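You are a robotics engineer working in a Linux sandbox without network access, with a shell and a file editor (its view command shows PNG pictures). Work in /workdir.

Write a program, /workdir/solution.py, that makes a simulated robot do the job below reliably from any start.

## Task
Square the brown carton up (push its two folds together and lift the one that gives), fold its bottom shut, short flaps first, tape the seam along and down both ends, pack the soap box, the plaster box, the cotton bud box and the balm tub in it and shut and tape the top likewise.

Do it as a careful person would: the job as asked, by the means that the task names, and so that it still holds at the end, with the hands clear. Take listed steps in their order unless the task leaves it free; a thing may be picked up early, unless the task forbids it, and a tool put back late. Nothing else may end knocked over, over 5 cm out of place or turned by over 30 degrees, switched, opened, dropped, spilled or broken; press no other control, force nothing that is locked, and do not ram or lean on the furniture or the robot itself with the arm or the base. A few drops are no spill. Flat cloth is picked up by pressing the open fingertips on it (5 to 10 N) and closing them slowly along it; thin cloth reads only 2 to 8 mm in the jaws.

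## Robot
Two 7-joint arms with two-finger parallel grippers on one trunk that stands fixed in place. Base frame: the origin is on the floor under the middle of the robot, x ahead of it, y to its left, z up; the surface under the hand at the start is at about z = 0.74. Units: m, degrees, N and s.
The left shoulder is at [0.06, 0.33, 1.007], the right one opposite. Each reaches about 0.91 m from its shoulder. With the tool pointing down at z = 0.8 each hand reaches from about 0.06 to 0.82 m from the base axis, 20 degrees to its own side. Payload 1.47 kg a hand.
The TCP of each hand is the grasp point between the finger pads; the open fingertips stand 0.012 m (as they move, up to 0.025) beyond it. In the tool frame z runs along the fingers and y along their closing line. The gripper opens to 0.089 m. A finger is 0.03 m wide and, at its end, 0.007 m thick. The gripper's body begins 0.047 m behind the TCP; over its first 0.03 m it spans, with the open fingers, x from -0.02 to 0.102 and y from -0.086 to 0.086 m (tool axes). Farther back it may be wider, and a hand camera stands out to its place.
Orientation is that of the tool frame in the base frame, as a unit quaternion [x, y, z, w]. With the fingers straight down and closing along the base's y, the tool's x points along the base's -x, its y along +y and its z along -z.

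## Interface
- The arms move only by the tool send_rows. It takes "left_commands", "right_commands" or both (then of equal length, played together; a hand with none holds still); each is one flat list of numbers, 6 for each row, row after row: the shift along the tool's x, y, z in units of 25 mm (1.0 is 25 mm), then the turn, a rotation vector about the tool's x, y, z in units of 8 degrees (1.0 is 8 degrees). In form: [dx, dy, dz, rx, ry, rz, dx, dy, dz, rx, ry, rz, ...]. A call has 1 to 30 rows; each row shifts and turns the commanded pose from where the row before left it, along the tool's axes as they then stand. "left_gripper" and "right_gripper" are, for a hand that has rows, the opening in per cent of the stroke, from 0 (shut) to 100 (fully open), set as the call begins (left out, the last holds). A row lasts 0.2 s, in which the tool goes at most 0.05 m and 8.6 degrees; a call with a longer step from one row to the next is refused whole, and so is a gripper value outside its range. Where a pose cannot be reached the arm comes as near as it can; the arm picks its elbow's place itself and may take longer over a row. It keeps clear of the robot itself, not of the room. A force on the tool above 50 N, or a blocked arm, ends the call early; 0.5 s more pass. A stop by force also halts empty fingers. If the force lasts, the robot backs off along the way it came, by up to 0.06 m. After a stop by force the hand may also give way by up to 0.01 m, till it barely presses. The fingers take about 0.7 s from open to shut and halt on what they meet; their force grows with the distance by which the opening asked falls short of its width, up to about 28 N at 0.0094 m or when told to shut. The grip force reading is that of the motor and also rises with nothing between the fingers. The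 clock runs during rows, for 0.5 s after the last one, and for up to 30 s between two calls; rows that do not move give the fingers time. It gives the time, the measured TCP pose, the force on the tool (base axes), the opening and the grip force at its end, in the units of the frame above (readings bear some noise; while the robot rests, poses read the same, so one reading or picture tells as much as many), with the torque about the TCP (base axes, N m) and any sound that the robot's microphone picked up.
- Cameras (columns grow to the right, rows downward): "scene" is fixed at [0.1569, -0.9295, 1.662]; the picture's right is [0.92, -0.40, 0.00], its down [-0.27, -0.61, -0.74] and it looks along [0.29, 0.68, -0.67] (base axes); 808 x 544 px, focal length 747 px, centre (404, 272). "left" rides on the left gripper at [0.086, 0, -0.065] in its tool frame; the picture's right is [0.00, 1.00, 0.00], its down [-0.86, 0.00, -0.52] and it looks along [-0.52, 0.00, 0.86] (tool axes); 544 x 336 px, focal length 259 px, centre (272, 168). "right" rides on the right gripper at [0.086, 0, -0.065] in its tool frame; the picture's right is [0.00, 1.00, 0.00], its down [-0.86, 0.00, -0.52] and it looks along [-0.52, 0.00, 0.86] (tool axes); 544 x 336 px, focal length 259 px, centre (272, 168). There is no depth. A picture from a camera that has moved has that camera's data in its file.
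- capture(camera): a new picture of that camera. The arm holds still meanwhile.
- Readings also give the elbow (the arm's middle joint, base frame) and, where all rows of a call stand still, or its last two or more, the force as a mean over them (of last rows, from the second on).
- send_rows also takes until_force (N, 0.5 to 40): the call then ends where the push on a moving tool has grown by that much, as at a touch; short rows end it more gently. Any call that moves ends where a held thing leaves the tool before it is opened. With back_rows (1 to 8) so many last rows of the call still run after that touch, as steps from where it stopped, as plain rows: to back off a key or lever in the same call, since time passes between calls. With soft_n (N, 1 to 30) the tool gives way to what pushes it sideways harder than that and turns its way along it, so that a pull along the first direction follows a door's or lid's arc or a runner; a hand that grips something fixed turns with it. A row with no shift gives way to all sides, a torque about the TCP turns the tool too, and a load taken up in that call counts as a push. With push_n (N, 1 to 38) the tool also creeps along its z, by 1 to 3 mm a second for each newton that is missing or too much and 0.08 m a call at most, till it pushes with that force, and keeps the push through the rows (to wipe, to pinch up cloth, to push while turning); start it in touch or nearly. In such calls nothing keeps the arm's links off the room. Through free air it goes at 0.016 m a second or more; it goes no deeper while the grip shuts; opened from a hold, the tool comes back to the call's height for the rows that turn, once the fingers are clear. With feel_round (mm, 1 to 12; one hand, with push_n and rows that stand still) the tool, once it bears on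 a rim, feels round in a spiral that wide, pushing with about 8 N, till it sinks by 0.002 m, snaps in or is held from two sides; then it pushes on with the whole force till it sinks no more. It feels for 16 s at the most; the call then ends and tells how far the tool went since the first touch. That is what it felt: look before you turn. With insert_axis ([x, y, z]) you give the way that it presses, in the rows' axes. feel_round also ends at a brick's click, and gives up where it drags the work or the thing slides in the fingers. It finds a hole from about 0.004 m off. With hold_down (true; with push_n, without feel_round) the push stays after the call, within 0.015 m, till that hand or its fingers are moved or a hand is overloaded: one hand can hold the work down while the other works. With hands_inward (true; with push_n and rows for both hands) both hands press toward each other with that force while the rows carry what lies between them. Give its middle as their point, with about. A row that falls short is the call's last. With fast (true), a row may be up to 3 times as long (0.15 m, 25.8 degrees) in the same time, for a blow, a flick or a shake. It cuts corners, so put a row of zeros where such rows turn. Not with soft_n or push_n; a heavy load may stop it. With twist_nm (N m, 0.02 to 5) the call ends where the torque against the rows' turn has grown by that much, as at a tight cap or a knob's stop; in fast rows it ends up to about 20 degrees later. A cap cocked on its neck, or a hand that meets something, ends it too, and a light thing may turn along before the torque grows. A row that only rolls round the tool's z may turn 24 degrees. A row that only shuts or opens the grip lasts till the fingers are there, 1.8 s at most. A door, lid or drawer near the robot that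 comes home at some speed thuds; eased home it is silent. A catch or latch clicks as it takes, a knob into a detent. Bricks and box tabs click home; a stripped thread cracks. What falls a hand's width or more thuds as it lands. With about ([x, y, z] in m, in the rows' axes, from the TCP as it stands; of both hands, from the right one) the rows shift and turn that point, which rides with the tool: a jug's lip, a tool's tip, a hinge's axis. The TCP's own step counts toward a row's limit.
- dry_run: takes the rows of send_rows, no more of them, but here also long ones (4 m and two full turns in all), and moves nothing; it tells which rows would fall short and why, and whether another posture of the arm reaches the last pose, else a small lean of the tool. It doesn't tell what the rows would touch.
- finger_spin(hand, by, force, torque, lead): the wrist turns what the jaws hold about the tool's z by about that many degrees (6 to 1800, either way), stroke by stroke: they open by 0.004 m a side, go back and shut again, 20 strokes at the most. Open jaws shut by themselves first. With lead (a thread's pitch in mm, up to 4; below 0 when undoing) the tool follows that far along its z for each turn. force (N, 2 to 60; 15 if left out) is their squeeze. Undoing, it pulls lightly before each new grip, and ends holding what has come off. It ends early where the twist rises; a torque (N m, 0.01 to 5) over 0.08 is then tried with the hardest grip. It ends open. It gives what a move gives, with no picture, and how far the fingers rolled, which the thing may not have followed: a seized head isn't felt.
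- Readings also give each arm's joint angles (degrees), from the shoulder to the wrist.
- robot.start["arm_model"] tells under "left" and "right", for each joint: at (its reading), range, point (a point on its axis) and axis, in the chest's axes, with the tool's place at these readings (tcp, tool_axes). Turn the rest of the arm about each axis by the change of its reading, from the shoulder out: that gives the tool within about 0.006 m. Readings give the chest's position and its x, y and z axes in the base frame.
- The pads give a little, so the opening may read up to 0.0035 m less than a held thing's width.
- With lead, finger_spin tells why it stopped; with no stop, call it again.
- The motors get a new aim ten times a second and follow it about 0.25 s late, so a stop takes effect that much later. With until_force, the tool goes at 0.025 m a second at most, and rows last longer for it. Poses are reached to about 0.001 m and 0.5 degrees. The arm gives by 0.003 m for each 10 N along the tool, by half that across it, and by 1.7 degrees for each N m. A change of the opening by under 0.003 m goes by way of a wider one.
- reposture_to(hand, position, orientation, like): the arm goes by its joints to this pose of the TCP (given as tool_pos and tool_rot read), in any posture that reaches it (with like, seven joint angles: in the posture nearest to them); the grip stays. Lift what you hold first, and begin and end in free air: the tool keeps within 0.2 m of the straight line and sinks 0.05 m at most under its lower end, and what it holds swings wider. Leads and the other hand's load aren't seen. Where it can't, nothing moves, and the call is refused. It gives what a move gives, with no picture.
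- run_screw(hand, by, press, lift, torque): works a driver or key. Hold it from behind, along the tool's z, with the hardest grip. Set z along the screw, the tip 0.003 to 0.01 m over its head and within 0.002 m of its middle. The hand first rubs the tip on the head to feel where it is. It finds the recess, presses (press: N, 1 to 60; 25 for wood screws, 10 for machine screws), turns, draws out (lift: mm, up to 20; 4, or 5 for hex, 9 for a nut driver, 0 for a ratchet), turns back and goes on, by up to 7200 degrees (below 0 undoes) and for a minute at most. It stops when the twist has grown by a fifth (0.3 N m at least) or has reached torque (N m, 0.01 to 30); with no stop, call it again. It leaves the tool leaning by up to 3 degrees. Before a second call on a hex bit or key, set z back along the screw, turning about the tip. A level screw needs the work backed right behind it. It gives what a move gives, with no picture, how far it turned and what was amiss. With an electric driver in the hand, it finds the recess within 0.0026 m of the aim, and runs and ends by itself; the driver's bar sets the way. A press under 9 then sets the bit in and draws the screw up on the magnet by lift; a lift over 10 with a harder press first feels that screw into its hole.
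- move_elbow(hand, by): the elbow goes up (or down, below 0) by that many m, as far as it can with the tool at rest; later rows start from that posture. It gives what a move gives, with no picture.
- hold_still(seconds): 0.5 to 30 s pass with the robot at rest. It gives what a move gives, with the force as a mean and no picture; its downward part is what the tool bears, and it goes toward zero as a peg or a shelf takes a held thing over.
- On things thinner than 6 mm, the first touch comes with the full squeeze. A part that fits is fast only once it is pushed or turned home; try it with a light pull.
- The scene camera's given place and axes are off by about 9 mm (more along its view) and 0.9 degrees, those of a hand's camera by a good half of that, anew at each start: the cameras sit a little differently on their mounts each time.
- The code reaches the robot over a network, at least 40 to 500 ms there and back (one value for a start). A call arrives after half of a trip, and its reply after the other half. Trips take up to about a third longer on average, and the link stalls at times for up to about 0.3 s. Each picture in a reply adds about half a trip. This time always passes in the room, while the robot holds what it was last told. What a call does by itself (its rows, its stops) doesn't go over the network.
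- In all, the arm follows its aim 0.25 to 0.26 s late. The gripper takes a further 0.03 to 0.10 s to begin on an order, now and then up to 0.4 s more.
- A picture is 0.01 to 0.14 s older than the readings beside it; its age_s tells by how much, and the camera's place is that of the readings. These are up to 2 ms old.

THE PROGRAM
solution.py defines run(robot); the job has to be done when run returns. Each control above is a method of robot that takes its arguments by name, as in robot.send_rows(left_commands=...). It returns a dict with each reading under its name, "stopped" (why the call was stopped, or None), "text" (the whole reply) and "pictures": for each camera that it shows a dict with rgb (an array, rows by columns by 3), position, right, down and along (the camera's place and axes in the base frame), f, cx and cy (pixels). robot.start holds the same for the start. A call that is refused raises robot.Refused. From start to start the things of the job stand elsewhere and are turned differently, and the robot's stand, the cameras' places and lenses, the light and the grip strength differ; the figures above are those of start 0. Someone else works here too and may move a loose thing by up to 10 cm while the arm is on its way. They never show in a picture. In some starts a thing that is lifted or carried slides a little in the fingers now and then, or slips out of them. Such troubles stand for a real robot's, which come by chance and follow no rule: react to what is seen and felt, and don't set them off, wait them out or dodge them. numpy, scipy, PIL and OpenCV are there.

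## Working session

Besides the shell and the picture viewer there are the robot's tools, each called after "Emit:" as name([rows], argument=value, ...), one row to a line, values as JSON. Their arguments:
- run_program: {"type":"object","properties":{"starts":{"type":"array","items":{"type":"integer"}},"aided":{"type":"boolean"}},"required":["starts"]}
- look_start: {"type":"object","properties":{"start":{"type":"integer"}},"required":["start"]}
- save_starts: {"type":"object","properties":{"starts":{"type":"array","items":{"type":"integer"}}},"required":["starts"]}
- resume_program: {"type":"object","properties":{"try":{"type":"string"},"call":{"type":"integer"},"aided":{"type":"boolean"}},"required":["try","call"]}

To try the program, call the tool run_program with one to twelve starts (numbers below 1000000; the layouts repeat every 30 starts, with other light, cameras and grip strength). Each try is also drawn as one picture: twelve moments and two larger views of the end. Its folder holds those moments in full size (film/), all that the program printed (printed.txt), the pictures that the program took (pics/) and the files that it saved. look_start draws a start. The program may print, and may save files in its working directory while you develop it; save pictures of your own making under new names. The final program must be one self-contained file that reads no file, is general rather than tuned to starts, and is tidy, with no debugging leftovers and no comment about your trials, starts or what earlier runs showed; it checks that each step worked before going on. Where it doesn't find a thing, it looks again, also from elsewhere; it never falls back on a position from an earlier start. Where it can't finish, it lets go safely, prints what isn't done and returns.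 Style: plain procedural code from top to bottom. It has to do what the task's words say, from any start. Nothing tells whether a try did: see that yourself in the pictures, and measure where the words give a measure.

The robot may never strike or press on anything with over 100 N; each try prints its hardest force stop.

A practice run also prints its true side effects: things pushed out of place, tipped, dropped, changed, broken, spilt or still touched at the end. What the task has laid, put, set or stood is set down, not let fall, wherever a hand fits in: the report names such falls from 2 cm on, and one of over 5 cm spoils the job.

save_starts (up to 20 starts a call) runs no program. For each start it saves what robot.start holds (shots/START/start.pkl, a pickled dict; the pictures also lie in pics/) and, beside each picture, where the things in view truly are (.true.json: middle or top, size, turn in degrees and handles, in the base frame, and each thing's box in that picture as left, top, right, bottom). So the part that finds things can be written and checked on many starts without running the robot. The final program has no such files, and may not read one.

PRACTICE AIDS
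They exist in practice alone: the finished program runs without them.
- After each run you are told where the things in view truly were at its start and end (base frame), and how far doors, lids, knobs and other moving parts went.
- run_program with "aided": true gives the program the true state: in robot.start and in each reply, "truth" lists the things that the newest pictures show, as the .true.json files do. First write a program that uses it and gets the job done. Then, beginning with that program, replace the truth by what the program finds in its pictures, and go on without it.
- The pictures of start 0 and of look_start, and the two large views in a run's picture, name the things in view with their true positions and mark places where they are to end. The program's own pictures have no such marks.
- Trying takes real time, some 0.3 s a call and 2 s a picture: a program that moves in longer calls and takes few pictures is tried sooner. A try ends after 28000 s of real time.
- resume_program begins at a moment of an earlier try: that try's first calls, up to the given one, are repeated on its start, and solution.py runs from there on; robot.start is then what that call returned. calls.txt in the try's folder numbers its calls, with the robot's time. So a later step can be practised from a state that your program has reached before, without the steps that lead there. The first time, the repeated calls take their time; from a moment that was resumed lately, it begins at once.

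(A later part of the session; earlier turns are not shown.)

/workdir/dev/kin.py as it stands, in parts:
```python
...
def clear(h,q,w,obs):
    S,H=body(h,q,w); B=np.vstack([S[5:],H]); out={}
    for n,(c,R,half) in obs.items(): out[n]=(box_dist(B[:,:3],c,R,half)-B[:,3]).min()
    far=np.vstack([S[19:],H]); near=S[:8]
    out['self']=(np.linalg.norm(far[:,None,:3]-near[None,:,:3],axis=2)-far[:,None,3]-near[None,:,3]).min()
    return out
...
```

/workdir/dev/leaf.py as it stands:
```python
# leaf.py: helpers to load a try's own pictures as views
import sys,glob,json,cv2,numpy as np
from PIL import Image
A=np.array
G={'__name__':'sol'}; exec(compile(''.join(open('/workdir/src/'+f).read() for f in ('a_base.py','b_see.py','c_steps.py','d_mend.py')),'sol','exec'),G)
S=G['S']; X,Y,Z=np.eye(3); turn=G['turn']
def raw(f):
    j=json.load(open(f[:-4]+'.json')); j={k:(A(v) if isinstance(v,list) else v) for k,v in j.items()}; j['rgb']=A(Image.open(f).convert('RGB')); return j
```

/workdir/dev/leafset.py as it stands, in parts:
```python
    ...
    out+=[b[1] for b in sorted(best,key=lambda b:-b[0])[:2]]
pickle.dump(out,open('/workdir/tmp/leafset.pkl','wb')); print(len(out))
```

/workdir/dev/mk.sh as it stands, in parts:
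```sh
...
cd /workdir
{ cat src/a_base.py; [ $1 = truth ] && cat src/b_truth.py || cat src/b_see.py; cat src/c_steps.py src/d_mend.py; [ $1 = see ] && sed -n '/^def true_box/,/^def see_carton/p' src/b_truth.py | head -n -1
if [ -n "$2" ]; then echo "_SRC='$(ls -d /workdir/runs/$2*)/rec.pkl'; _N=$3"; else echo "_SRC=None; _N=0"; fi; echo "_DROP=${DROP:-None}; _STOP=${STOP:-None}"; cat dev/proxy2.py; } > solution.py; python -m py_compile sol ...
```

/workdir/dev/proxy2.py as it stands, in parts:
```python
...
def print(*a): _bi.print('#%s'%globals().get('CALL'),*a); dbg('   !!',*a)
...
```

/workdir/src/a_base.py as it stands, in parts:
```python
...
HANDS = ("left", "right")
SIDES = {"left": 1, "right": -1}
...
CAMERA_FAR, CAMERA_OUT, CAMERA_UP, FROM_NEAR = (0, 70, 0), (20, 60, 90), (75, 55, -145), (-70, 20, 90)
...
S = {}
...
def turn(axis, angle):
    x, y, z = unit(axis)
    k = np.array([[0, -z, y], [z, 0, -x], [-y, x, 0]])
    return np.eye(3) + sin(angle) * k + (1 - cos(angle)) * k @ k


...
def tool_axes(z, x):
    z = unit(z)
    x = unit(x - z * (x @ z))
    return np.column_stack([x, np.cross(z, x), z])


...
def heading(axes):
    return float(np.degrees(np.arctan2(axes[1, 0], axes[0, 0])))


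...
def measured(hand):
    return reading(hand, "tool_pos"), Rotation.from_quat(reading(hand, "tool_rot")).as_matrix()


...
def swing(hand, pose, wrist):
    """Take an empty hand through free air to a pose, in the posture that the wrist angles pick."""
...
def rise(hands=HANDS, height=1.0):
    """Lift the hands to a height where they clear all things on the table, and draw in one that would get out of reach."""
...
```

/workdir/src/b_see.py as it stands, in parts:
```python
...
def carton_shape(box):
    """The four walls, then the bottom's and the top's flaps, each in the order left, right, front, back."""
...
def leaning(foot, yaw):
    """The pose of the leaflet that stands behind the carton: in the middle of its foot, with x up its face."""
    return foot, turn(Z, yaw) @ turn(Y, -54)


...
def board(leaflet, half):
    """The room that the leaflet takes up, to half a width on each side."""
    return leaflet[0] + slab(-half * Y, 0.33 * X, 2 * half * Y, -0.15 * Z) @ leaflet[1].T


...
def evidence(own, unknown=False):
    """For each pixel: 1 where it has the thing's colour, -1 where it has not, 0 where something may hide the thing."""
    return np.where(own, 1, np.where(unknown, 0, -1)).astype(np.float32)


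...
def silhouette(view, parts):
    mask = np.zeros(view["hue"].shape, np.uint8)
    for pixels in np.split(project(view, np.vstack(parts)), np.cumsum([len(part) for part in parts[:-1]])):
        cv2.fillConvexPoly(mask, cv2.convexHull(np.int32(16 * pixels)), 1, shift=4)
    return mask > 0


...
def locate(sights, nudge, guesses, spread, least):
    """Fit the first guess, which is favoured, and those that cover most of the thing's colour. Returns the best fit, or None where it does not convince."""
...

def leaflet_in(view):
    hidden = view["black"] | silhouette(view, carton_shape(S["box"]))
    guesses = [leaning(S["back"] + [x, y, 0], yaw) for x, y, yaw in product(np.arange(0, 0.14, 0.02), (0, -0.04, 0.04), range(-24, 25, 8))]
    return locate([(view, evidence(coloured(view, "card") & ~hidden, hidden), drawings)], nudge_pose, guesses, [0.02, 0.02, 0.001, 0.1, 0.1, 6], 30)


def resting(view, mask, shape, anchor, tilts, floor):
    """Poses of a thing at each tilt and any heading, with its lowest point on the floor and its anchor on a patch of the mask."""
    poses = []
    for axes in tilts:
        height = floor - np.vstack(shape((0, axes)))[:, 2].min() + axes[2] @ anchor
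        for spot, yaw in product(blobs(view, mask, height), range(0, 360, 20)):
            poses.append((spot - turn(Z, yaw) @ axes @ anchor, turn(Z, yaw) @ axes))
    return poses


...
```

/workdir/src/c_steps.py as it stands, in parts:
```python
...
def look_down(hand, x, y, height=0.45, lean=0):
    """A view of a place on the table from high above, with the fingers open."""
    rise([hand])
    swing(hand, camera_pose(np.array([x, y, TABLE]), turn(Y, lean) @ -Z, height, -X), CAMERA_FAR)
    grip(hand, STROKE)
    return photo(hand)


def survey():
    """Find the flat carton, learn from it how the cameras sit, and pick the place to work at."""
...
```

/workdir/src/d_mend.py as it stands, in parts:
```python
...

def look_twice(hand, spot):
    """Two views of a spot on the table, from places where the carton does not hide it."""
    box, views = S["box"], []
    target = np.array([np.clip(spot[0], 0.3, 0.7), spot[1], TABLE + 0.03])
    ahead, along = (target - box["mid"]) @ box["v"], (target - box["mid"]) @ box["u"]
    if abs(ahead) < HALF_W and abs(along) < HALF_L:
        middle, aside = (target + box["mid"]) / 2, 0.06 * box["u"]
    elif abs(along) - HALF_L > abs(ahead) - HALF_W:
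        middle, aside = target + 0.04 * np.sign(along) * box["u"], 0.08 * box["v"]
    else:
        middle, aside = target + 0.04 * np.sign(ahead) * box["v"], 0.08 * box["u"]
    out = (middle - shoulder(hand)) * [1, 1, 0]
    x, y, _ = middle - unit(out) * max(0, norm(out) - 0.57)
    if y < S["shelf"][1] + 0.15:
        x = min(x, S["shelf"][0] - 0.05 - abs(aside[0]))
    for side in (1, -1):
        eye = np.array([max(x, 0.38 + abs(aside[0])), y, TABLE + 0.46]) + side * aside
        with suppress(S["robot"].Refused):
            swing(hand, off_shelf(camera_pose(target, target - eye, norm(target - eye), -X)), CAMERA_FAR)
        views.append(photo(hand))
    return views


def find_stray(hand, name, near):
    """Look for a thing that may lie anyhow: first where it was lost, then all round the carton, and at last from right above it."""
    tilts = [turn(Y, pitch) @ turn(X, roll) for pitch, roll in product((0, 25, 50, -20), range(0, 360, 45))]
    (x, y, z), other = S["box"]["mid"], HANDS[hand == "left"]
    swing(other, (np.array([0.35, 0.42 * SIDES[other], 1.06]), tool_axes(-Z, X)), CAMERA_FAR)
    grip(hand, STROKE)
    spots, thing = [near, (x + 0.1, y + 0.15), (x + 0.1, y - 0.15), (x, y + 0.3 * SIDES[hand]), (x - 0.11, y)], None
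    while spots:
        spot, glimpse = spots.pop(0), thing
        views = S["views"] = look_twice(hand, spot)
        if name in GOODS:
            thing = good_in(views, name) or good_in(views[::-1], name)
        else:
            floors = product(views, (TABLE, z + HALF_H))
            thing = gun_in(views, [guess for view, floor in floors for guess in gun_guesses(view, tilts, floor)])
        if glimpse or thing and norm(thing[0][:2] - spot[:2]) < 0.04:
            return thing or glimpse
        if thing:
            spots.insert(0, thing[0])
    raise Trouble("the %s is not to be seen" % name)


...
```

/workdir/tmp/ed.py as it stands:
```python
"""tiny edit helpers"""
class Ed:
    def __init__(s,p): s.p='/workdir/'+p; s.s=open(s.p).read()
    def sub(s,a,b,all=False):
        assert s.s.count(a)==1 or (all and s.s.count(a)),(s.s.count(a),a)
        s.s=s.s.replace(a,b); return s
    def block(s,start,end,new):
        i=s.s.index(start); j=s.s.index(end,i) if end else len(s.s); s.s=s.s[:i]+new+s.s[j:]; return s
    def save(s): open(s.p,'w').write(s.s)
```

```bash
cd /workdir && python - <<'E'
import sys; sys.path.insert(0,'/workdir/tmp')
from ed import Ed
Ed('src/d_mend.py').sub('''def look_twice(hand, spot):''','''def find_leaflet(hand):
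    """Narrow the room that is kept free for the leaflet down to where it is seen to stand."""
    leaflet = leaflet_in(look_down(hand, S["back"][0] + 0.09, S["back"][1], lean=-15))
    if leaflet:
        S["leaflet"] = board(leaflet, 0.215)


def look_twice(hand, spot):''').sub('''            return thing or glimpse
''','''            if spot[0] > S["back"][0] - 0.12:
                find_leaflet(hand)
            return thing or glimpse
''').save()
E
cat dev/mk.sh; sed -n 60,110p dev/proxy2.py | cut -c1-230
```

```text
#!/bin/bash
# mk.sh truth|see [try N]
cd /workdir
{ cat src/a_base.py; [ $1 = truth ] && cat src/b_truth.py || cat src/b_see.py; cat src/c_steps.py src/d_mend.py; [ $1 = see ] && sed -n '/^def true_box/,/^def see_carton/p' src/b_truth.py | head -n -1
if [ -n "$2" ]; then echo "_SRC='$(ls -d /workdir/runs/$2*)/rec.pkl'; _N=$3"; else echo "_SRC=None; _N=0"; fi; echo "_DROP=${DROP:-None}; _STOP=${STOP:-None}"; cat dev/proxy2.py; } > solution.py; python -m py_compile solution.py
                line+=' t%.0f'%rep['time_s']
                for h in HANDS:
                    F=rep[h+'_contact_force']
                    if h+'_commands' in kw or kw.get('hand')==h or norm(F)>2.5: line+=' %s[%s] F[%s] w%.0f'%(h[0].upper(),_f(rep[h+'_tool_pos'],1000),_f(F),1000*rep[h+'_width'])
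                if name_=='reposture_to': line+=' q'+_f(rep[kw['hand']+'_joint angles'])
            if tr!=s.last.get('B'): line+=' '+tr; s.last['B']=tr
            for n,t in D.items():
                if n in GOODS or n=='red tape gun':
                    x='%s[%s] y%.0f t%.0f'%(n.split()[-2][:3],_f(t['centre'],1000),t['yaw'],t['tilt']); o=s.last.get(n)
                    if o is None or (norm(np.array(t['centre'])-o)>.0025 and (name_=='capture' or n in GOODS or 'roll' not in where)): line+=' '+x; s.last[n]=np.array(t['centre'])
            if 'heard' in rep['text']: line+=' <%s>'%rep['text'].split('heard:')[-1].split('\n')[0].strip()
            if rep['stopped']: line+=' STOP '+rep['stopped'][11:70]
            if 'out of reach' in rep['text']: line+=' SHORT '+[l for l in rep['text'].split('\n') if 'out of reach' in l][0][:200]
            dbg(line)
            return rep
        return call
_rs=roller_state
def roller_state(box,lean):
    st=_rs(box,lean); dbg('      b%.0f s%.0f h%.0f v%.0f f%.1f a%.0f'%(lean,st['s']*1e3,st['height']*1e3,st['aside']*1e3,norm(st['force']),st['angle'])); return st
def _box(b): return 'B[%s] y%.0f W%.0f %s f%s'%(_f(b['mid'],1000),np.degrees(np.arctan2(b['v'][1],b['v'][0])),b['angle'],b['stance'][:2],_f(b[upper_end(b)]))
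def _pose(g): return '[%s] y%.0f up%s'%(_f(g[0],1000),np.degrees(np.arctan2(g[1][1,0],g[1][0,0])),_f(g[1][2],10))
def _wrap(name,show):
    f=globals()[name]
    def g(*a,**k):
        r=f(*a,**k); dbg('   =%s'%name[:6],show(r,*a) if r is not None or name=='see_held_gun' else None,'q%s'%S.get('q')); return r
    globals()[name]=g
_wrap('carton_in',lambda r,*a:_box(r)); _wrap('gun_in',lambda r,*a:_pose(r)); _wrap('good_in',lambda r,*a:_pose(r))
_wrap('calibrate',lambda r,*a:_box(r)+' '+' '.join(_f(m[:3],1000)+'/'+_f(m[3:],10) for m in S['mount'].values()))
_wrap('see_held_gun',lambda r:str(r)+' roller %s tau %.0f grip %s'%(_f(S['held'][0]+S['held'][1]@ROLLER,1000),np.degrees(np.arctan2(S['held'][1][2,0],S['held'][1][0,0])),_f(S['held'][1].T@([0,0,.0245]-S['held'][0]),1000)))
_wrap('taped',lambda r,*a:r)
_play=play
def play(paths,widths=None,**o):
    if _DROP and globals().get('CALL',0)+1==_DROP[0]:
        h=_DROP[2] if len(_DROP)>2 else list(S['holding'])[0]; k=_DROP[1]; w=reading(h,'width')
        _play({a:p[:k] for a,p in paths.items()})
        p=(paths[h][k:]+paths[h][-1:]*8)[:2]; p+=[shifted(p[-1],Z*.02*min(i,3)) for i in range(1,8)]
        try: note(S['robot'].send_rows(**{h+'_commands':commands(S[h],p),h+'_gripper':float(min(100,(w+(.05 if w<.03 else .012))/.00089))}))
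        finally: S[h]=measured(h)
        return _play({h:[S[h]]*5},{h:0})
    return _play(paths,widths,**o)
def print(*a): _bi.print('#%s'%globals().get('CALL'),*a); dbg('   !!',*a)
class _End(Exception): pass
if _STOP:
    _sf=globals()[_STOP]
    def _stop(*a,**k):
        r=_sf(*a,**k)
        if globals().get('CALL',0)>_N+2: raise _End()
        return r
    globals()[_STOP]=_stop
_run=run
def run(robot):
```

```bash
cd /workdir && cat src/a_base.py src/b_see.py src/c_steps.py src/d_mend.py > solution.py && cat >> solution.py <<'E'

def run(robot):
    S.clear()
    S.update({"robot": robot, "now": robot.start, "heard": [], "white": {}, "holding": {}, "way out": {hand: [] for hand in HANDS},
              "shelf": np.array([2.0, 0, 0]), "astray": None, "stance": "lying", "rolled": False, "strips": [], "packed": {}})
    S.update({hand: measured(hand) for hand in HANDS})
    survey()
    for hand in HANDS:
        other = HANDS[hand == "left"]
        rise(height=1.06)
        swing(other, (np.array([0.35, 0.42 * SIDES[other], 1.06]), tool_axes(-Z, X)), CAMERA_FAR)
        g = leaflet_in(look_down(hand, S["back"][0] + 0.09, S["back"][1], lean=-15))
        print(hand, S['q'], g and (np.int32(1e3*(g[0] + turn(Z, heading(g[1])) @ X * .0965))[:2], round(heading(g[1])-90)))
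E
```

```text
(no output)
```

Emit:
run_program(starts=[1,10,17,20,29,4])

```text
start 1: the program ran to its end; ended at 37 s after 25 calls; force stops 0; side effects: none; picture: runs/073_start1/film.png
truly, at the start (base frame, m): brown carton middle [0.371, -0.055, 0.742], turned -90.0 degrees; soap box middle [0.554, 0.271, 0.761], turned 85.0 degrees; brown carton inside top [0.326, -0.055, 0.818], turned -90.0 degrees; plaster box middle [0.563, 0.361, 0.759], turned 85.0 degrees; cotton bud box middle [0.433, 0.283, 0.763], turned 85.0 degrees; balm tub middle [0.442, 0.373, 0.762], turned 85.0 degrees; brown carton front top flap middle [0.46, -0.055, 0.742], turned to 0.0 degrees (shut 90.0, open 0.0); brown carton left top flap middle [0.456, -0.02, 0.748], turned to 0.0 degrees (shut 90.0, open 0.0); brown carton back top flap middle [0.46, -0.205, 0.751], turned to 0.0 degrees (shut 90.0, open 0.0); goods board middle [0.497, 0.322, 0.744], turned 85.0 degrees; brown carton left wall middle [0.371, -0.02, 0.748], turned to 2.0 degrees (shut 90.0, open 0.0); brown carton back wall middle [0.371, -0.205, 0.751], turned to 178.0 degrees (shut 90.0, open 0.0); brown carton right top flap middle [0.456, -0.24, 0.744], turned to -0.0 degrees (shut 90.0, open 0.0); leaflet middle [0.705, -0.127, 0.873], turned -95.0 degrees; brown carton right wall middle [0.371, -0.24, 0.744], turned to 2.0 degrees (shut 90.0, open 0.0); brown carton left bottom flap middle [0.286, -0.02, 0.748], turned to 0.0 degrees (shut 90.0, open 0.0)
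truly, at the end (base frame, m): soap box middle [0.554, 0.271, 0.761], turned 85.0 degrees; brown carton inside top [0.326, -0.055, 0.818], turned -90.0 degrees; plaster box middle [0.563, 0.361, 0.759], turned 85.0 degrees; cotton bud box middle [0.433, 0.283, 0.763], turned 85.0 degrees; leaflet middle [0.705, -0.127, 0.873], turned -95.0 degrees; brown carton front top flap middle [0.46, -0.055, 0.742], turned to 0.0 degrees (shut 90.0, open 0.0); brown carton left top flap middle [0.456, -0.02, 0.748], turned to 0.0 degrees (shut 90.0, open 0.0); brown carton back top flap middle [0.46, -0.205, 0.751], turned to 0.0 degrees (shut 90.0, open 0.0); brown carton right top flap middle [0.456, -0.24, 0.744], turned to -0.0 degrees (shut 90.0, open 0.0); brown carton left wall middle [0.371, -0.02, 0.748], turned to 2.0 degrees (shut 90.0, open 0.0); brown carton back wall middle [0.371, -0.205, 0.751], turned to 178.0 degrees (shut 90.0, open 0.0); goods board middle [0.497, 0.322, 0.744], turned 85.0 degrees; brown carton right wall middle [0.371, -0.24, 0.744], turned to 2.0 degrees (shut 90.0, open 0.0); brown carton left bottom flap middle [0.286, -0.02, 0.748], turned to 0.0 degrees (shut 90.0, open 0.0); brown carton front bottom flap middle [0.282, -0.055, 0.742], turned to 0.0 degrees (shut 90.0, open 0.0); brown carton back bottom flap middle [0.282, -0.205, 0.751], turned to 0.0 degrees (shut 90.0, open 0.0)
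truly, parts that move: brown carton front top flap turns from 90 (shut) to 0 (open) degrees: 0 at the start, 0 to 0 on the way, 0 at the end; brown carton left top flap turns from 90 (shut) to 0 (open) degrees: 0 at the start, 0 to 0 on the way, 0 at the end; brown carton back top flap turns from 90 (shut) to 0 (open) degrees: 0 at the start, 0 to 0 on the way, 0 at the end; brown carton left wall turns from 90 (shut) to 0 (open) degrees: 2 at the start, 2 to 2 on the way, 2 at the end; brown carton back wall turns from 90 (shut) to 0 (open) degrees: 178 at the start, 178 to 178 on the way, 178 at the end; brown carton right top flap turns from 90 (shut) to 0 (open) degrees: -0 at the start, -0 to -0 on the way, -0 at the end; brown carton right wall turns from 90 (shut) to 0 (open) degrees: 2 at the start, 2 to 2 on the way, 2 at the end; brown carton left bottom flap turns from 90 (shut) to 0 (open) degrees: 0 at the start, 0 to 0 on the way, 0 at the end
left 12 None
right 12 None

start 10: the program ran to its end; ended at 39 s after 25 calls; force stops 0; side effects: none; picture: runs/073_start10/film.png
truly, at the start (base frame, m): brown carton middle [0.371, -0.005, 0.742], turned -90.0 degrees; soap box middle [0.304, 0.429, 0.761], turned -89.0 degrees; brown carton inside top [0.326, -0.005, 0.818], turned -90.0 degrees; plaster box middle [0.306, 0.339, 0.759], turned -89.0 degrees; cotton bud box middle [0.426, 0.431, 0.763], turned -89.0 degrees; balm tub middle [0.428, 0.341, 0.762], turned -89.0 degrees; brown carton left top flap middle [0.456, 0.03, 0.748], turned to 0.0 degrees (shut 90.0, open 0.0); brown carton front top flap middle [0.46, -0.005, 0.742], turned to 0.0 degrees (shut 90.0, open 0.0); leaflet middle [0.718, -0.075, 0.873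], turned -81.0 degrees; brown carton left wall middle [0.371, 0.03, 0.748], turned to 2.0 degrees (shut 90.0, open 0.0); brown carton back top flap middle [0.46, -0.155, 0.751], turned to 0.0 degrees (shut 90.0, open 0.0); brown carton right top flap middle [0.456, -0.19, 0.744], turned to -0.0 degrees (shut 90.0, open 0.0); brown carton back wall middle [0.371, -0.155, 0.751], turned to 178.0 degrees (shut 90.0, open 0.0); brown carton left bottom flap middle [0.286, 0.03, 0.748], turned to 0.0 degrees (shut 90.0, open 0.0); brown carton front bottom flap middle [0.282, -0.005, 0.742], turned to 0.0 degrees (shut 90.0, open 0.0); brown carton right wall middle [0.371, -0.19, 0.744], turned to 2.0 degrees (shut 90.0, open 0.0)
truly, at the end (base frame, m): soap box middle [0.304, 0.429, 0.761], turned -89.0 degrees; brown carton inside top [0.326, -0.005, 0.818], turned -90.0 degrees; plaster box middle [0.306, 0.339, 0.759], turned -89.0 degrees; cotton bud box middle [0.426, 0.431, 0.763], turned -89.0 degrees; balm tub middle [0.428, 0.341, 0.762], turned -89.0 degrees; leaflet middle [0.718, -0.075, 0.873], turned -81.0 degrees; goods board middle [0.367, 0.385, 0.744], turned -89.0 degrees; brown carton front top flap middle [0.46, -0.005, 0.742], turned to 0.0 degrees (shut 90.0, open 0.0); brown carton left top flap middle [0.456, 0.03, 0.748], turned to 0.0 degrees (shut 90.0, open 0.0); brown carton back top flap middle [0.46, -0.155, 0.751], turned to 0.0 degrees (shut 90.0, open 0.0); brown carton right top flap middle [0.456, -0.19, 0.744], turned to -0.0 degrees (shut 90.0, open 0.0); brown carton left wall middle [0.371, 0.03, 0.748], turned to 2.0 degrees (shut 90.0, open 0.0); brown carton back wall middle [0.371, -0.155, 0.751], turned to 178.0 degrees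 (shut 90.0, open 0.0); brown carton right wall middle [0.371, -0.19, 0.744], turned to 2.0 degrees (shut 90.0, open 0.0); brown carton left bottom flap middle [0.286, 0.03, 0.748], turned to 0.0 degrees (shut 90.0, open 0.0); brown carton front bottom flap middle [0.282, -0.005, 0.742], turned to 0.0 degrees (shut 90.0, open 0.0)
truly, parts that move: brown carton left top flap turns from 90 (shut) to 0 (open) degrees: 0 at the start, 0 to 0 on the way, 0 at the end; brown carton front top flap turns from 90 (shut) to 0 (open) degrees: 0 at the start, 0 to 0 on the way, 0 at the end; brown carton left wall turns from 90 (shut) to 0 (open) degrees: 2 at the start, 2 to 2 on the way, 2 at the end; brown carton back top flap turns from 90 (shut) to 0 (open) degrees: 0 at the start, 0 to 0 on the way, 0 at the end; brown carton right top flap turns from 90 (shut) to 0 (open) degrees: -0 at the start, -0 to -0 on the way, -0 at the end; brown carton back wall turns from 90 (shut) to 0 (open) degrees: 178 at the start, 178 to 178 on the way, 178 at the end; brown carton left bottom flap turns from 90 (shut) to 0 (open) degrees: 0 at the start, 0 to 0 on the way, 0 at the end; brown carton front bottom flap turns from 90 (shut) to 0 (open) degrees: 0 at the start, 0 to 0 on the way, 0 at the end
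left 18 None
right 29 None

start 17: the program ran to its end; ended at 39 s after 26 calls; force stops 0; side effects: none; picture: runs/073_start17/film.png
truly, at the start (base frame, m): brown carton middle [0.471, 0.045, 0.742], turned -90.0 degrees; soap box middle [0.424, 0.355, 0.761], turned -90.0 degrees; brown carton inside top [0.426, 0.045, 0.818], turned -90.0 degrees; plaster box middle [0.424, 0.265, 0.759], turned -90.0 degrees; cotton bud box middle [0.546, 0.355, 0.763], turned -90.0 degrees; balm tub middle [0.546, 0.265, 0.762], turned -90.0 degrees; goods board middle [0.486, 0.31, 0.744], turned -90.0 degrees; brown carton back wall middle [0.471, -0.105, 0.751], turned to 178.0 degrees (shut 90.0, open 0.0); brown carton left wall middle [0.471, 0.08, 0.748], turned to 2.0 degrees (shut 90.0, open 0.0); brown carton back bottom flap middle [0.382, -0.105, 0.751], turned to 0.0 degrees (shut 90.0, open 0.0); brown carton back top flap middle [0.56, -0.105, 0.751], turned to 0.0 degrees (shut 90.0, open 0.0); brown carton front bottom flap middle [0.382, 0.045, 0.742], turned to 0.0 degrees (shut 90.0, open 0.0); brown carton left bottom flap middle [0.386, 0.08, 0.748], turned to 0.0 degrees (shut 90.0, open 0.0); brown carton front top flap middle [0.56, 0.045, 0.742], turned to 0.0 degrees (shut 90.0, open 0.0); brown carton left top flap middle [0.556, 0.08, 0.748], turned to 0.0 degrees (shut 90.0, open 0.0); leaflet middle [0.837, -0.014, 0.873], turned -98.0 degrees
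truly, at the end (base frame, m): soap box middle [0.424, 0.355, 0.761], turned -90.0 degrees; brown carton inside top [0.426, 0.045, 0.818], turned -90.0 degrees; plaster box middle [0.424, 0.265, 0.759], turned -90.0 degrees; cotton bud box middle [0.546, 0.355, 0.763], turned -90.0 degrees; balm tub middle [0.546, 0.265, 0.762], turned -90.0 degrees; leaflet middle [0.837, -0.014, 0.873], turned -98.0 degrees; brown carton front top flap middle [0.56, 0.045, 0.742], turned to 0.0 degrees (shut 90.0, open 0.0); brown carton left top flap middle [0.556, 0.08, 0.748], turned to 0.0 degrees (shut 90.0, open 0.0); brown carton back top flap middle [0.56, -0.105, 0.751], turned to 0.0 degrees (shut 90.0, open 0.0); brown carton left wall middle [0.471, 0.08, 0.748], turned to 2.0 degrees (shut 90.0, open 0.0); goods board middle [0.486, 0.31, 0.744], turned -90.0 degrees; brown carton back wall middle [0.471, -0.105, 0.751], turned to 178.0 degrees (shut 90.0, open 0.0); brown carton left bottom flap middle [0.386, 0.08, 0.748], turned to 0.0 degrees (shut 90.0, open 0.0); brown carton front bottom flap middle [0.382, 0.045, 0.742], turned to 0.0 degrees (shut 90.0, open 0.0); brown carton back bottom flap middle [0.382, -0.105, 0.751], turned to 0.0 degrees (shut 90.0, open 0.0)
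truly, parts that move: brown carton back wall turns from 90 (shut) to 0 (open) degrees: 178 at the start, 178 to 178 on the way, 178 at the end; brown carton left wall turns from 90 (shut) to 0 (open) degrees: 2 at the start, 2 to 2 on the way, 2 at the end; brown carton back bottom flap turns from 90 (shut) to 0 (open) degrees: 0 at the start, 0 to 0 on the way, 0 at the end; brown carton back top flap turns from 90 (shut) to 0 (open) degrees: 0 at the start, 0 to 0 on the way, 0 at the end; brown carton front bottom flap turns from 90 (shut) to 0 (open) degrees: 0 at the start, 0 to 0 on the way, 0 at the end; brown carton left bottom flap turns from 90 (shut) to 0 (open) degrees: 0 at the start, 0 to 0 on the way, 0 at the end; brown carton front top flap turns from 90 (shut) to 0 (open) degrees: 0 at the start, 0 to 0 on the way, 0 at the end; brown carton left top flap turns from 90 (shut) to 0 (open) degrees: 0 at the start, 0 to 0 on the way, 0 at the end
left 33 (array([832, -12], dtype=int32), -96)
right 28 None

start 20: the program ran to its end; ended at 44 s after 26 calls; force stops 0; side effects: none; picture: runs/073_start20/film.png
truly, at the start (base frame, m): brown carton middle [0.571, -0.055, 0.742], turned -90.0 degrees; soap box middle [0.581, 0.265, 0.761], turned 3.0 degrees; brown carton inside top [0.526, -0.055, 0.818], turned -90.0 degrees; plaster box middle [0.671, 0.271, 0.759], turned 3.0 degrees; cotton bud box middle [0.574, 0.387, 0.763], turned 3.0 degrees; balm tub middle [0.664, 0.392, 0.762], turned 3.0 degrees; brown carton back wall middle [0.571, -0.205, 0.751], turned to 178.0 degrees (shut 90.0, open 0.0); brown carton back bottom flap middle [0.482, -0.205, 0.751], turned to 0.0 degrees (shut 90.0, open 0.0);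 brown carton front bottom flap middle [0.482, -0.055, 0.742], turned to 0.0 degrees (shut 90.0, open 0.0); brown carton back top flap middle [0.66, -0.205, 0.751], turned to 0.0 degrees (shut 90.0, open 0.0); brown carton left wall middle [0.571, -0.02, 0.748], turned to 2.0 degrees (shut 90.0, open 0.0); brown carton left bottom flap middle [0.486, -0.02, 0.748], turned to 0.0 degrees (shut 90.0, open 0.0); brown carton front top flap middle [0.66, -0.055, 0.742], turned to 0.0 degrees (shut 90.0, open 0.0); brown carton left top flap middle [0.656, -0.02, 0.748], turned to 0.0 degrees (shut 90.0, open 0.0); leaflet middle [0.876, -0.118, 0.873], turned -100.0 degrees; red tape gun middle [0.581, -0.468, 0.769], turned 6.0 degrees
truly, at the end (base frame, m): brown carton middle [0.571, -0.055, 0.742], turned -90.0 degrees; soap box middle [0.581, 0.265, 0.761], turned 3.0 degrees; brown carton inside top [0.526, -0.055, 0.818], turned -90.0 degrees; plaster box middle [0.671, 0.271, 0.759], turned 3.0 degrees; cotton bud box middle [0.574, 0.387, 0.763], turned 3.0 degrees; balm tub middle [0.664, 0.392, 0.762], turned 3.0 degrees; leaflet middle [0.876, -0.118, 0.873], turned -100.0 degrees; brown carton front top flap middle [0.66, -0.055, 0.742], turned to 0.0 degrees (shut 90.0, open 0.0); brown carton left top flap middle [0.656, -0.02, 0.748], turned to 0.0 degrees (shut 90.0, open 0.0); brown carton back top flap middle [0.66, -0.205, 0.751], turned to 0.0 degrees (shut 90.0, open 0.0); brown carton left wall middle [0.571, -0.02, 0.748], turned to 2.0 degrees (shut 90.0, open 0.0); brown carton back wall middle [0.571, -0.205, 0.751], turned to 178.0 degrees (shut 90.0, open 0.0); brown carton left bottom flap middle [0.486, -0.02, 0.748], turned to 0.0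 degrees (shut 90.0, open 0.0); brown carton front bottom flap middle [0.482, -0.055, 0.742], turned to 0.0 degrees (shut 90.0, open 0.0); brown carton back bottom flap middle [0.482, -0.205, 0.751], turned to 0.0 degrees (shut 90.0, open 0.0); goods board middle [0.622, 0.33, 0.744], turned 3.0 degrees
truly, parts that move: brown carton back wall turns from 90 (shut) to 0 (open) degrees: 178 at the start, 178 to 178 on the way, 178 at the end; brown carton back bottom flap turns from 90 (shut) to 0 (open) degrees: 0 at the start, 0 to 0 on the way, 0 at the end; brown carton front bottom flap turns from 90 (shut) to 0 (open) degrees: 0 at the start, 0 to 0 on the way, 0 at the end; brown carton back top flap turns from 90 (shut) to 0 (open) degrees: 0 at the start, 0 to 0 on the way, 0 at the end; brown carton left wall turns from 90 (shut) to 0 (open) degrees: 2 at the start, 2 to 2 on the way, 2 at the end; brown carton left bottom flap turns from 90 (shut) to 0 (open) degrees: 0 at the start, 0 to 0 on the way, 0 at the end; brown carton front top flap turns from 90 (shut) to 0 (open) degrees: 0 at the start, 0 to 0 on the way, 0 at the end; brown carton left top flap turns from 90 (shut) to 0 (open) degrees: 0 at the start, 0 to 0 on the way, 0 at the end
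left 24 None
right 17 None

start 29: the program ran to its end; ended at 40 s after 26 calls; force stops 0; side effects: none; picture: runs/073_start29/film.png
truly, at the start (base frame, m): brown carton middle [0.521, -0.005, 0.742], turned -90.0 degrees; soap box middle [0.573, 0.305, 0.761], turned 82.0 degrees; brown carton inside top [0.476, -0.005, 0.818], turned -90.0 degrees; plaster box middle [0.585, 0.394, 0.759], turned 82.0 degrees; cotton bud box middle [0.452, 0.322, 0.763], turned 82.0 degrees; balm tub middle [0.464, 0.411, 0.762], turned 82.0 degrees; brown carton left bottom flap middle [0.436, 0.03, 0.748], turned to 0.0 degrees (shut 90.0, open 0.0); brown carton front bottom flap middle [0.432, -0.005, 0.742], turned to 0.0 degrees (shut 90.0, open 0.0); brown carton left wall middle [0.521, 0.03, 0.748], turned to 2.0 degrees (shut 90.0, open 0.0); brown carton back bottom flap middle [0.432, -0.155, 0.751], turned to 0.0 degrees (shut 90.0, open 0.0); brown carton back wall middle [0.521, -0.155, 0.751], turned to 178.0 degrees (shut 90.0, open 0.0); brown carton left top flap middle [0.606, 0.03, 0.748], turned to 0.0 degrees (shut 90.0, open 0.0); brown carton front top flap middle [0.61, -0.005, 0.742], turned to 0.0 degrees (shut 90.0, open 0.0); brown carton back top flap middle [0.61, -0.155, 0.751], turned to 0.0 degrees (shut 90.0, open 0.0); goods board middle [0.517, 0.358, 0.744], turned 82.0 degrees; leaflet middle [0.85, -0.054, 0.873], turned -74.0 degrees
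truly, at the end (base frame, m): brown carton middle [0.521, -0.005, 0.742], turned -90.0 degrees; soap box middle [0.573, 0.305, 0.761], turned 82.0 degrees; brown carton inside top [0.476, -0.005, 0.818], turned -90.0 degrees; cotton bud box middle [0.452, 0.322, 0.763], turned 82.0 degrees; balm tub middle [0.464, 0.411, 0.762], turned 82.0 degrees; leaflet middle [0.85, -0.054, 0.873], turned -74.0 degrees; brown carton front top flap middle [0.61, -0.005, 0.742], turned to 0.0 degrees (shut 90.0, open 0.0); brown carton left top flap middle [0.606, 0.03, 0.748], turned to 0.0 degrees (shut 90.0, open 0.0); brown carton back top flap middle [0.61, -0.155, 0.751], turned to 0.0 degrees (shut 90.0, open 0.0); brown carton left wall middle [0.521, 0.03, 0.748], turned to 2.0 degrees (shut 90.0, open 0.0); goods board middle [0.517, 0.358, 0.744], turned 82.0 degrees; brown carton back wall middle [0.521, -0.155, 0.751], turned to 178.0 degrees (shut 90.0, open 0.0); brown carton left bottom flap middle [0.436, 0.03, 0.748], turned to 0.0 degrees (shut 90.0, open 0.0); brown carton front bottom flap middle [0.432, -0.005, 0.742], turned to 0.0 degrees (shut 90.0, open 0.0); brown carton back bottom flap middle [0.432, -0.155, 0.751], turned to 0.0 degrees (shut 90.0, open 0.0)
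truly, parts that move: brown carton left bottom flap turns from 90 (shut) to 0 (open) degrees: 0 at the start, 0 to 0 on the way, 0 at the end; brown carton front bottom flap turns from 90 (shut) to 0 (open) degrees: 0 at the start, 0 to 0 on the way, 0 at the end; brown carton left wall turns from 90 (shut) to 0 (open) degrees: 2 at the start, 2 to 2 on the way, 2 at the end; brown carton back bottom flap turns from 90 (shut) to 0 (open) degrees: 0 at the start, 0 to 0 on the way, 0 at the end; brown carton back wall turns from 90 (shut) to 0 (open) degrees: 178 at the start, 178 to 178 on the way, 178 at the end; brown carton left top flap turns from 90 (shut) to 0 (open) degrees: 0 at the start, 0 to 0 on the way, 0 at the end; brown carton front top flap turns from 90 (shut) to 0 (open) degrees: 0 at the start, 0 to 0 on the way, 0 at the end; brown carton back top flap turns from 90 (shut) to 0 (open) degrees: 0 at the start, 0 to 0 on the way, 0 at the end
left 20 None
right 21 None

start 4: the program ran to its end; ended at 42 s after 25 calls; force stops 0; side effects: none; picture: runs/073_start4/film.png
truly, at the start (base frame, m): brown carton middle [0.571, -0.055, 0.742], turned -90.0 degrees; soap box middle [0.522, 0.261, 0.761], turned -91.0 degrees; brown carton inside top [0.526, -0.055, 0.818], turned -90.0 degrees; plaster box middle [0.52, 0.171, 0.759], turned -91.0 degrees; cotton bud box middle [0.644, 0.259, 0.763], turned -91.0 degrees; balm tub middle [0.642, 0.169, 0.762], turned -91.0 degrees; brown carton front bottom flap middle [0.482, -0.055, 0.742], turned to 0.0 degrees (shut 90.0, open 0.0); brown carton left bottom flap middle [0.486, -0.02, 0.748], turned to 0.0 degrees (shut 90.0, open 0.0); brown carton back bottom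 flap middle [0.482, -0.205, 0.751], turned to 0.0 degrees (shut 90.0, open 0.0); brown carton left wall middle [0.571, -0.02, 0.748], turned to 2.0 degrees (shut 90.0, open 0.0); brown carton back wall middle [0.571, -0.205, 0.751], turned to 178.0 degrees (shut 90.0, open 0.0); brown carton left top flap middle [0.656, -0.02, 0.748], turned to 0.0 degrees (shut 90.0, open 0.0); brown carton front top flap middle [0.66, -0.055, 0.742], turned to 0.0 degrees (shut 90.0, open 0.0); brown carton back top flap middle [0.66, -0.205, 0.751], turned to 0.0 degrees (shut 90.0, open 0.0); goods board middle [0.583, 0.215, 0.744], turned -91.0 degrees
truly, at the end (base frame, m): brown carton middle [0.571, -0.055, 0.742], turned -90.0 degrees; soap box middle [0.522, 0.261, 0.761], turned -91.0 degrees; brown carton inside top [0.526, -0.055, 0.818], turned -90.0 degrees; plaster box middle [0.52, 0.171, 0.759], turned -91.0 degrees; cotton bud box middle [0.644, 0.259, 0.763], turned -91.0 degrees; balm tub middle [0.642, 0.169, 0.762], turned -91.0 degrees; leaflet middle [0.932, -0.183, 0.873], turned -99.0 degrees; brown carton front top flap middle [0.66, -0.055, 0.742], turned to 0.0 degrees (shut 90.0, open 0.0); brown carton left top flap middle [0.656, -0.02, 0.748], turned to 0.0 degrees (shut 90.0, open 0.0); brown carton back top flap middle [0.66, -0.205, 0.751], turned to 0.0 degrees (shut 90.0, open 0.0); brown carton left wall middle [0.571, -0.02, 0.748], turned to 2.0 degrees (shut 90.0, open 0.0); brown carton back wall middle [0.571, -0.205, 0.751], turned to 178.0 degrees (shut 90.0, open 0.0); brown carton left bottom flap middle [0.486, -0.02, 0.748], turned to 0.0 degrees (shut 90.0, open 0.0); brown carton front bottom flap middle [0.482, -0.055, 0.742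], turned to 0.0 degrees (shut 90.0, open 0.0); brown carton back bottom flap middle [0.482, -0.205, 0.751], turned to 0.0 degrees (shut 90.0, open 0.0); goods board middle [0.583, 0.215, 0.744], turned -91.0 degrees
truly, parts that move: brown carton front bottom flap turns from 90 (shut) to 0 (open) degrees: 0 at the start, 0 to 0 on the way, 0 at the end; brown carton left bottom flap turns from 90 (shut) to 0 (open) degrees: 0 at the start, 0 to 0 on the way, 0 at the end; brown carton back bottom flap turns from 90 (shut) to 0 (open) degrees: 0 at the start, 0 to 0 on the way, 0 at the end; brown carton left wall turns from 90 (shut) to 0 (open) degrees: 2 at the start, 2 to 2 on the way, 2 at the end; brown carton back wall turns from 90 (shut) to 0 (open) degrees: 178 at the start, 178 to 178 on the way, 178 at the end; brown carton left top flap turns from 90 (shut) to 0 (open) degrees: 0 at the start, 0 to 0 on the way, 0 at the end; brown carton front top flap turns from 90 (shut) to 0 (open) degrees: 0 at the start, 0 to 0 on the way, 0 at the end; brown carton back top flap turns from 90 (shut) to 0 (open) degrees: 0 at the start, 0 to 0 on the way, 0 at the end
left 42 (array([ 933, -185], dtype=int32), -99)
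right 24 None
```

```bash
cd /workdir && cat > dev/leaftest.py <<'E'
exec(open('/workdir/dev/leaf.py').read())
import time
T={1:(.371,-.055,.705,-.127,-95),10:(.371,-.005,.718,-.075,-81),17:(.471,.045,.837,-.014,-98),20:(.571,-.055,.876,-.118,-100),29:(.521,-.005,.85,-.054,-74),4:(.571,-.055,.932,-.183,-99)}
class R:
    def capture(s,camera): return {'pictures':{camera:s.p}}
out=[]
for n,(cx,cy,lx,ly,yaw) in T.items():
    for hand in ('left','right'):
        F=sorted(glob.glob('runs/073_start%d/pics/*_%s.png'%(n,hand)))
        S['robot']=r=R(); S['white']={}; S['mount']={h:np.zeros(6) for h in ('left','right')}; r.p=raw(F[1]); G['photo'](hand); r.p=raw(F[-1]); v=G['photo'](hand)
        S['box']=dict(mid=A([cx,cy-.075,.745]),u=Y,v=X,angle=2.,stance='lying',bottom=np.zeros(4),top=np.zeros(4)); S['back']=A([cx+.185,cy-.05,.74])
        loc=G['locate']; G['locate']=lambda *a:loc(*a[:-1],0); t0=time.time(); g=G['leaflet_in'](v); G['locate']=loc
        print(n,hand,S['q'],np.int32(1e3*(g[0]+turn(Z,G['heading'](g[1]))@X*.0965-[lx,ly,0]))[:2],round(G['heading'](g[1])-90-yaw),'%.1f'%(time.time()-t0))
        im=r.p['rgb'].copy(); m=G['coloured'](v,'card'); im[m]=im[m]//2+A([0,100,0],'u1')
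        for p in G['drawings'](g): cv2.polylines(im,[np.int32(G['project'](v,p)+.5)],True,(255,0,0))
        out.append(im[20:220,100:444])
Image.fromarray(np.vstack([np.hstack(out[k:k+4]) for k in (0,4,8)])).save('tmp/m.png')
E
python dev/leaftest.py
```

```text
1 left 11 [-3  7] 0 0.3
1 right 16 [-9  1] 0 0.3
10 left 13 [ 0 -2] -1 0.3
10 right 30 [-6 -4] 0 0.2
17 left 26 [0 0] -1 0.4
17 right 25 [-13   2] 1 0.3
20 left 22 [-5  0] 0 0.3
20 right 21 [-3  6] 1 0.3
29 left 20 [-10   0] 2 0.3
29 right 17 [-6 -6] 1 0.3
4 left 48 [ 0 -1] 0 0.4
4 right 20 [-6  0] 1 0.3
```

View /workdir/tmp/m.png

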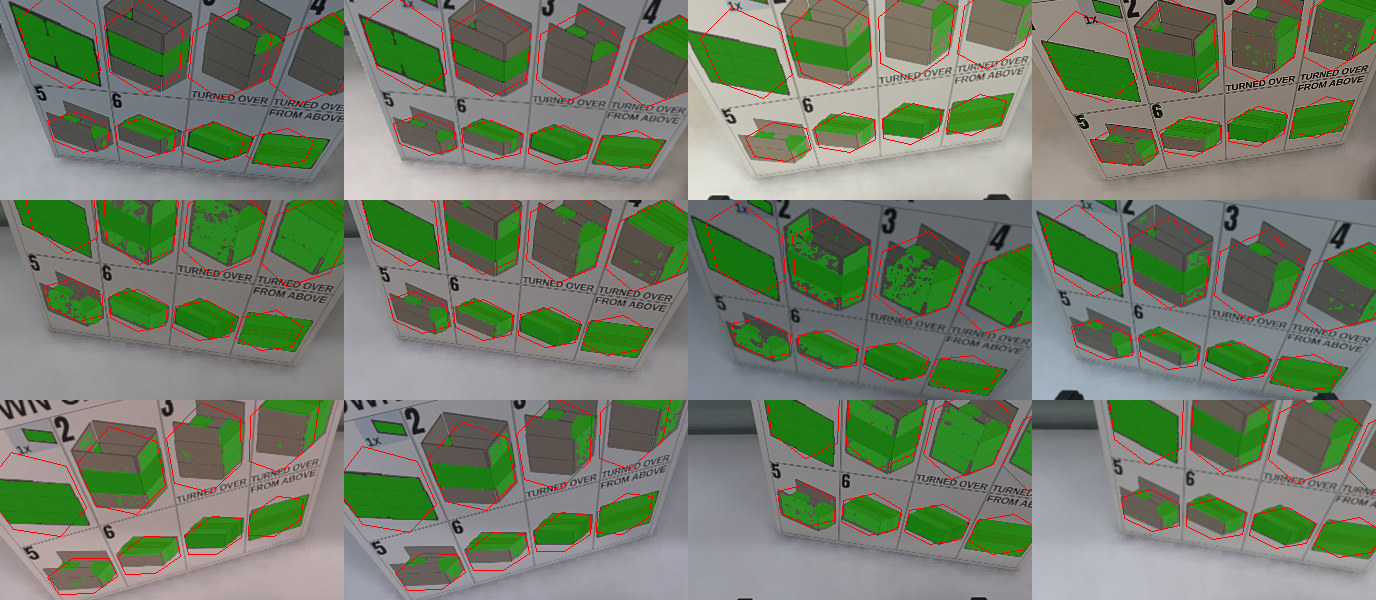

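```bash
cd /workdir && python - <<'E'
import sys; sys.path.insert(0,'/workdir/tmp')
from ed import Ed
Ed('src/b_see.py').block('def leaflet_in(view):','def resting(view','''def leaflet_in(view):
    """The leaflet, told by its drawings: patches that are darker than what is around them, and broader than print."""
    shade, carton = np.float32(view["shade"]), silhouette(view, carton_shape(S["box"]))
    dark = cv2.morphologyEx(shade, cv2.MORPH_TOPHAT, np.ones((1, 91))) > 0.25
    dark = cv2.morphologyEx(np.uint8(dark), cv2.MORPH_OPEN, np.ones((7, 7))) > 0
    guesses = [leaning(S["back"] + [x, y, 0], yaw) for x, y, yaw in product(np.arange(0, 0.14, 0.02), (0, -0.04, -0.08, 0.04), range(-24, 25, 8))]
    return locate([(view, evidence(dark & ~carton, carton), drawings)], nudge_pose, guesses, [0.02, 0.02, 0.001, 0.1, 0.1, 6], 25)


''').save()
Ed('dev/leaftest.py').sub("m=G['coloured'](v,'card')","m=G['last'][0][0][1]>0").sub("lambda *a:loc(*a[:-1],0)","lambda *a:(G.update(last=a),loc(*a[:-1],0))[1]").save()
E
grep -n -A8 "^def leaflet_in" src/b_see.py | tail -4; grep -n -B3 "^def resting" src/b_see.py; python dev/leaftest.py
```

```text
288-    guesses = [leaning(S["back"] + [x, y, 0], yaw) for x, y, yaw in product(np.arange(0, 0.14, 0.02), (0, -0.04, -0.08, 0.04), range(-24, 25, 8))]
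289-    return locate([(view, evidence(dark & ~carton, carton), drawings)], nudge_pose, guesses, [0.02, 0.02, 0.001, 0.1, 0.1, 6], 25)
290-
291-
289-    return locate([(view, evidence(dark & ~carton, carton), drawings)], nudge_pose, guesses, [0.02, 0.02, 0.001, 0.1, 0.1, 6], 25)
290-
291-
292:def resting(view, mask, shape, anchor, tilts, floor):
1 left 24 [-1 -4] -1 0.4
1 right 54 [-6  0] 0 0.4
10 left 27 [ 1 -4] -1 0.3
10 right 54 [-5 -5] 0 0.4
17 left 31 [ 0 -1] -1 0.3
17 right 56 [-11   0] 0 0.3
20 left 41 [-6  0] 0 0.4
20 right 45 [1 2] -1 0.3
29 left 42 [-4 -1] 0 0.3
29 right 37 [ 0 -9] -1 0.3
4 left 67 [-1 -1] 0 0.3
4 right 30 [-1 -3] -1 0.3
```

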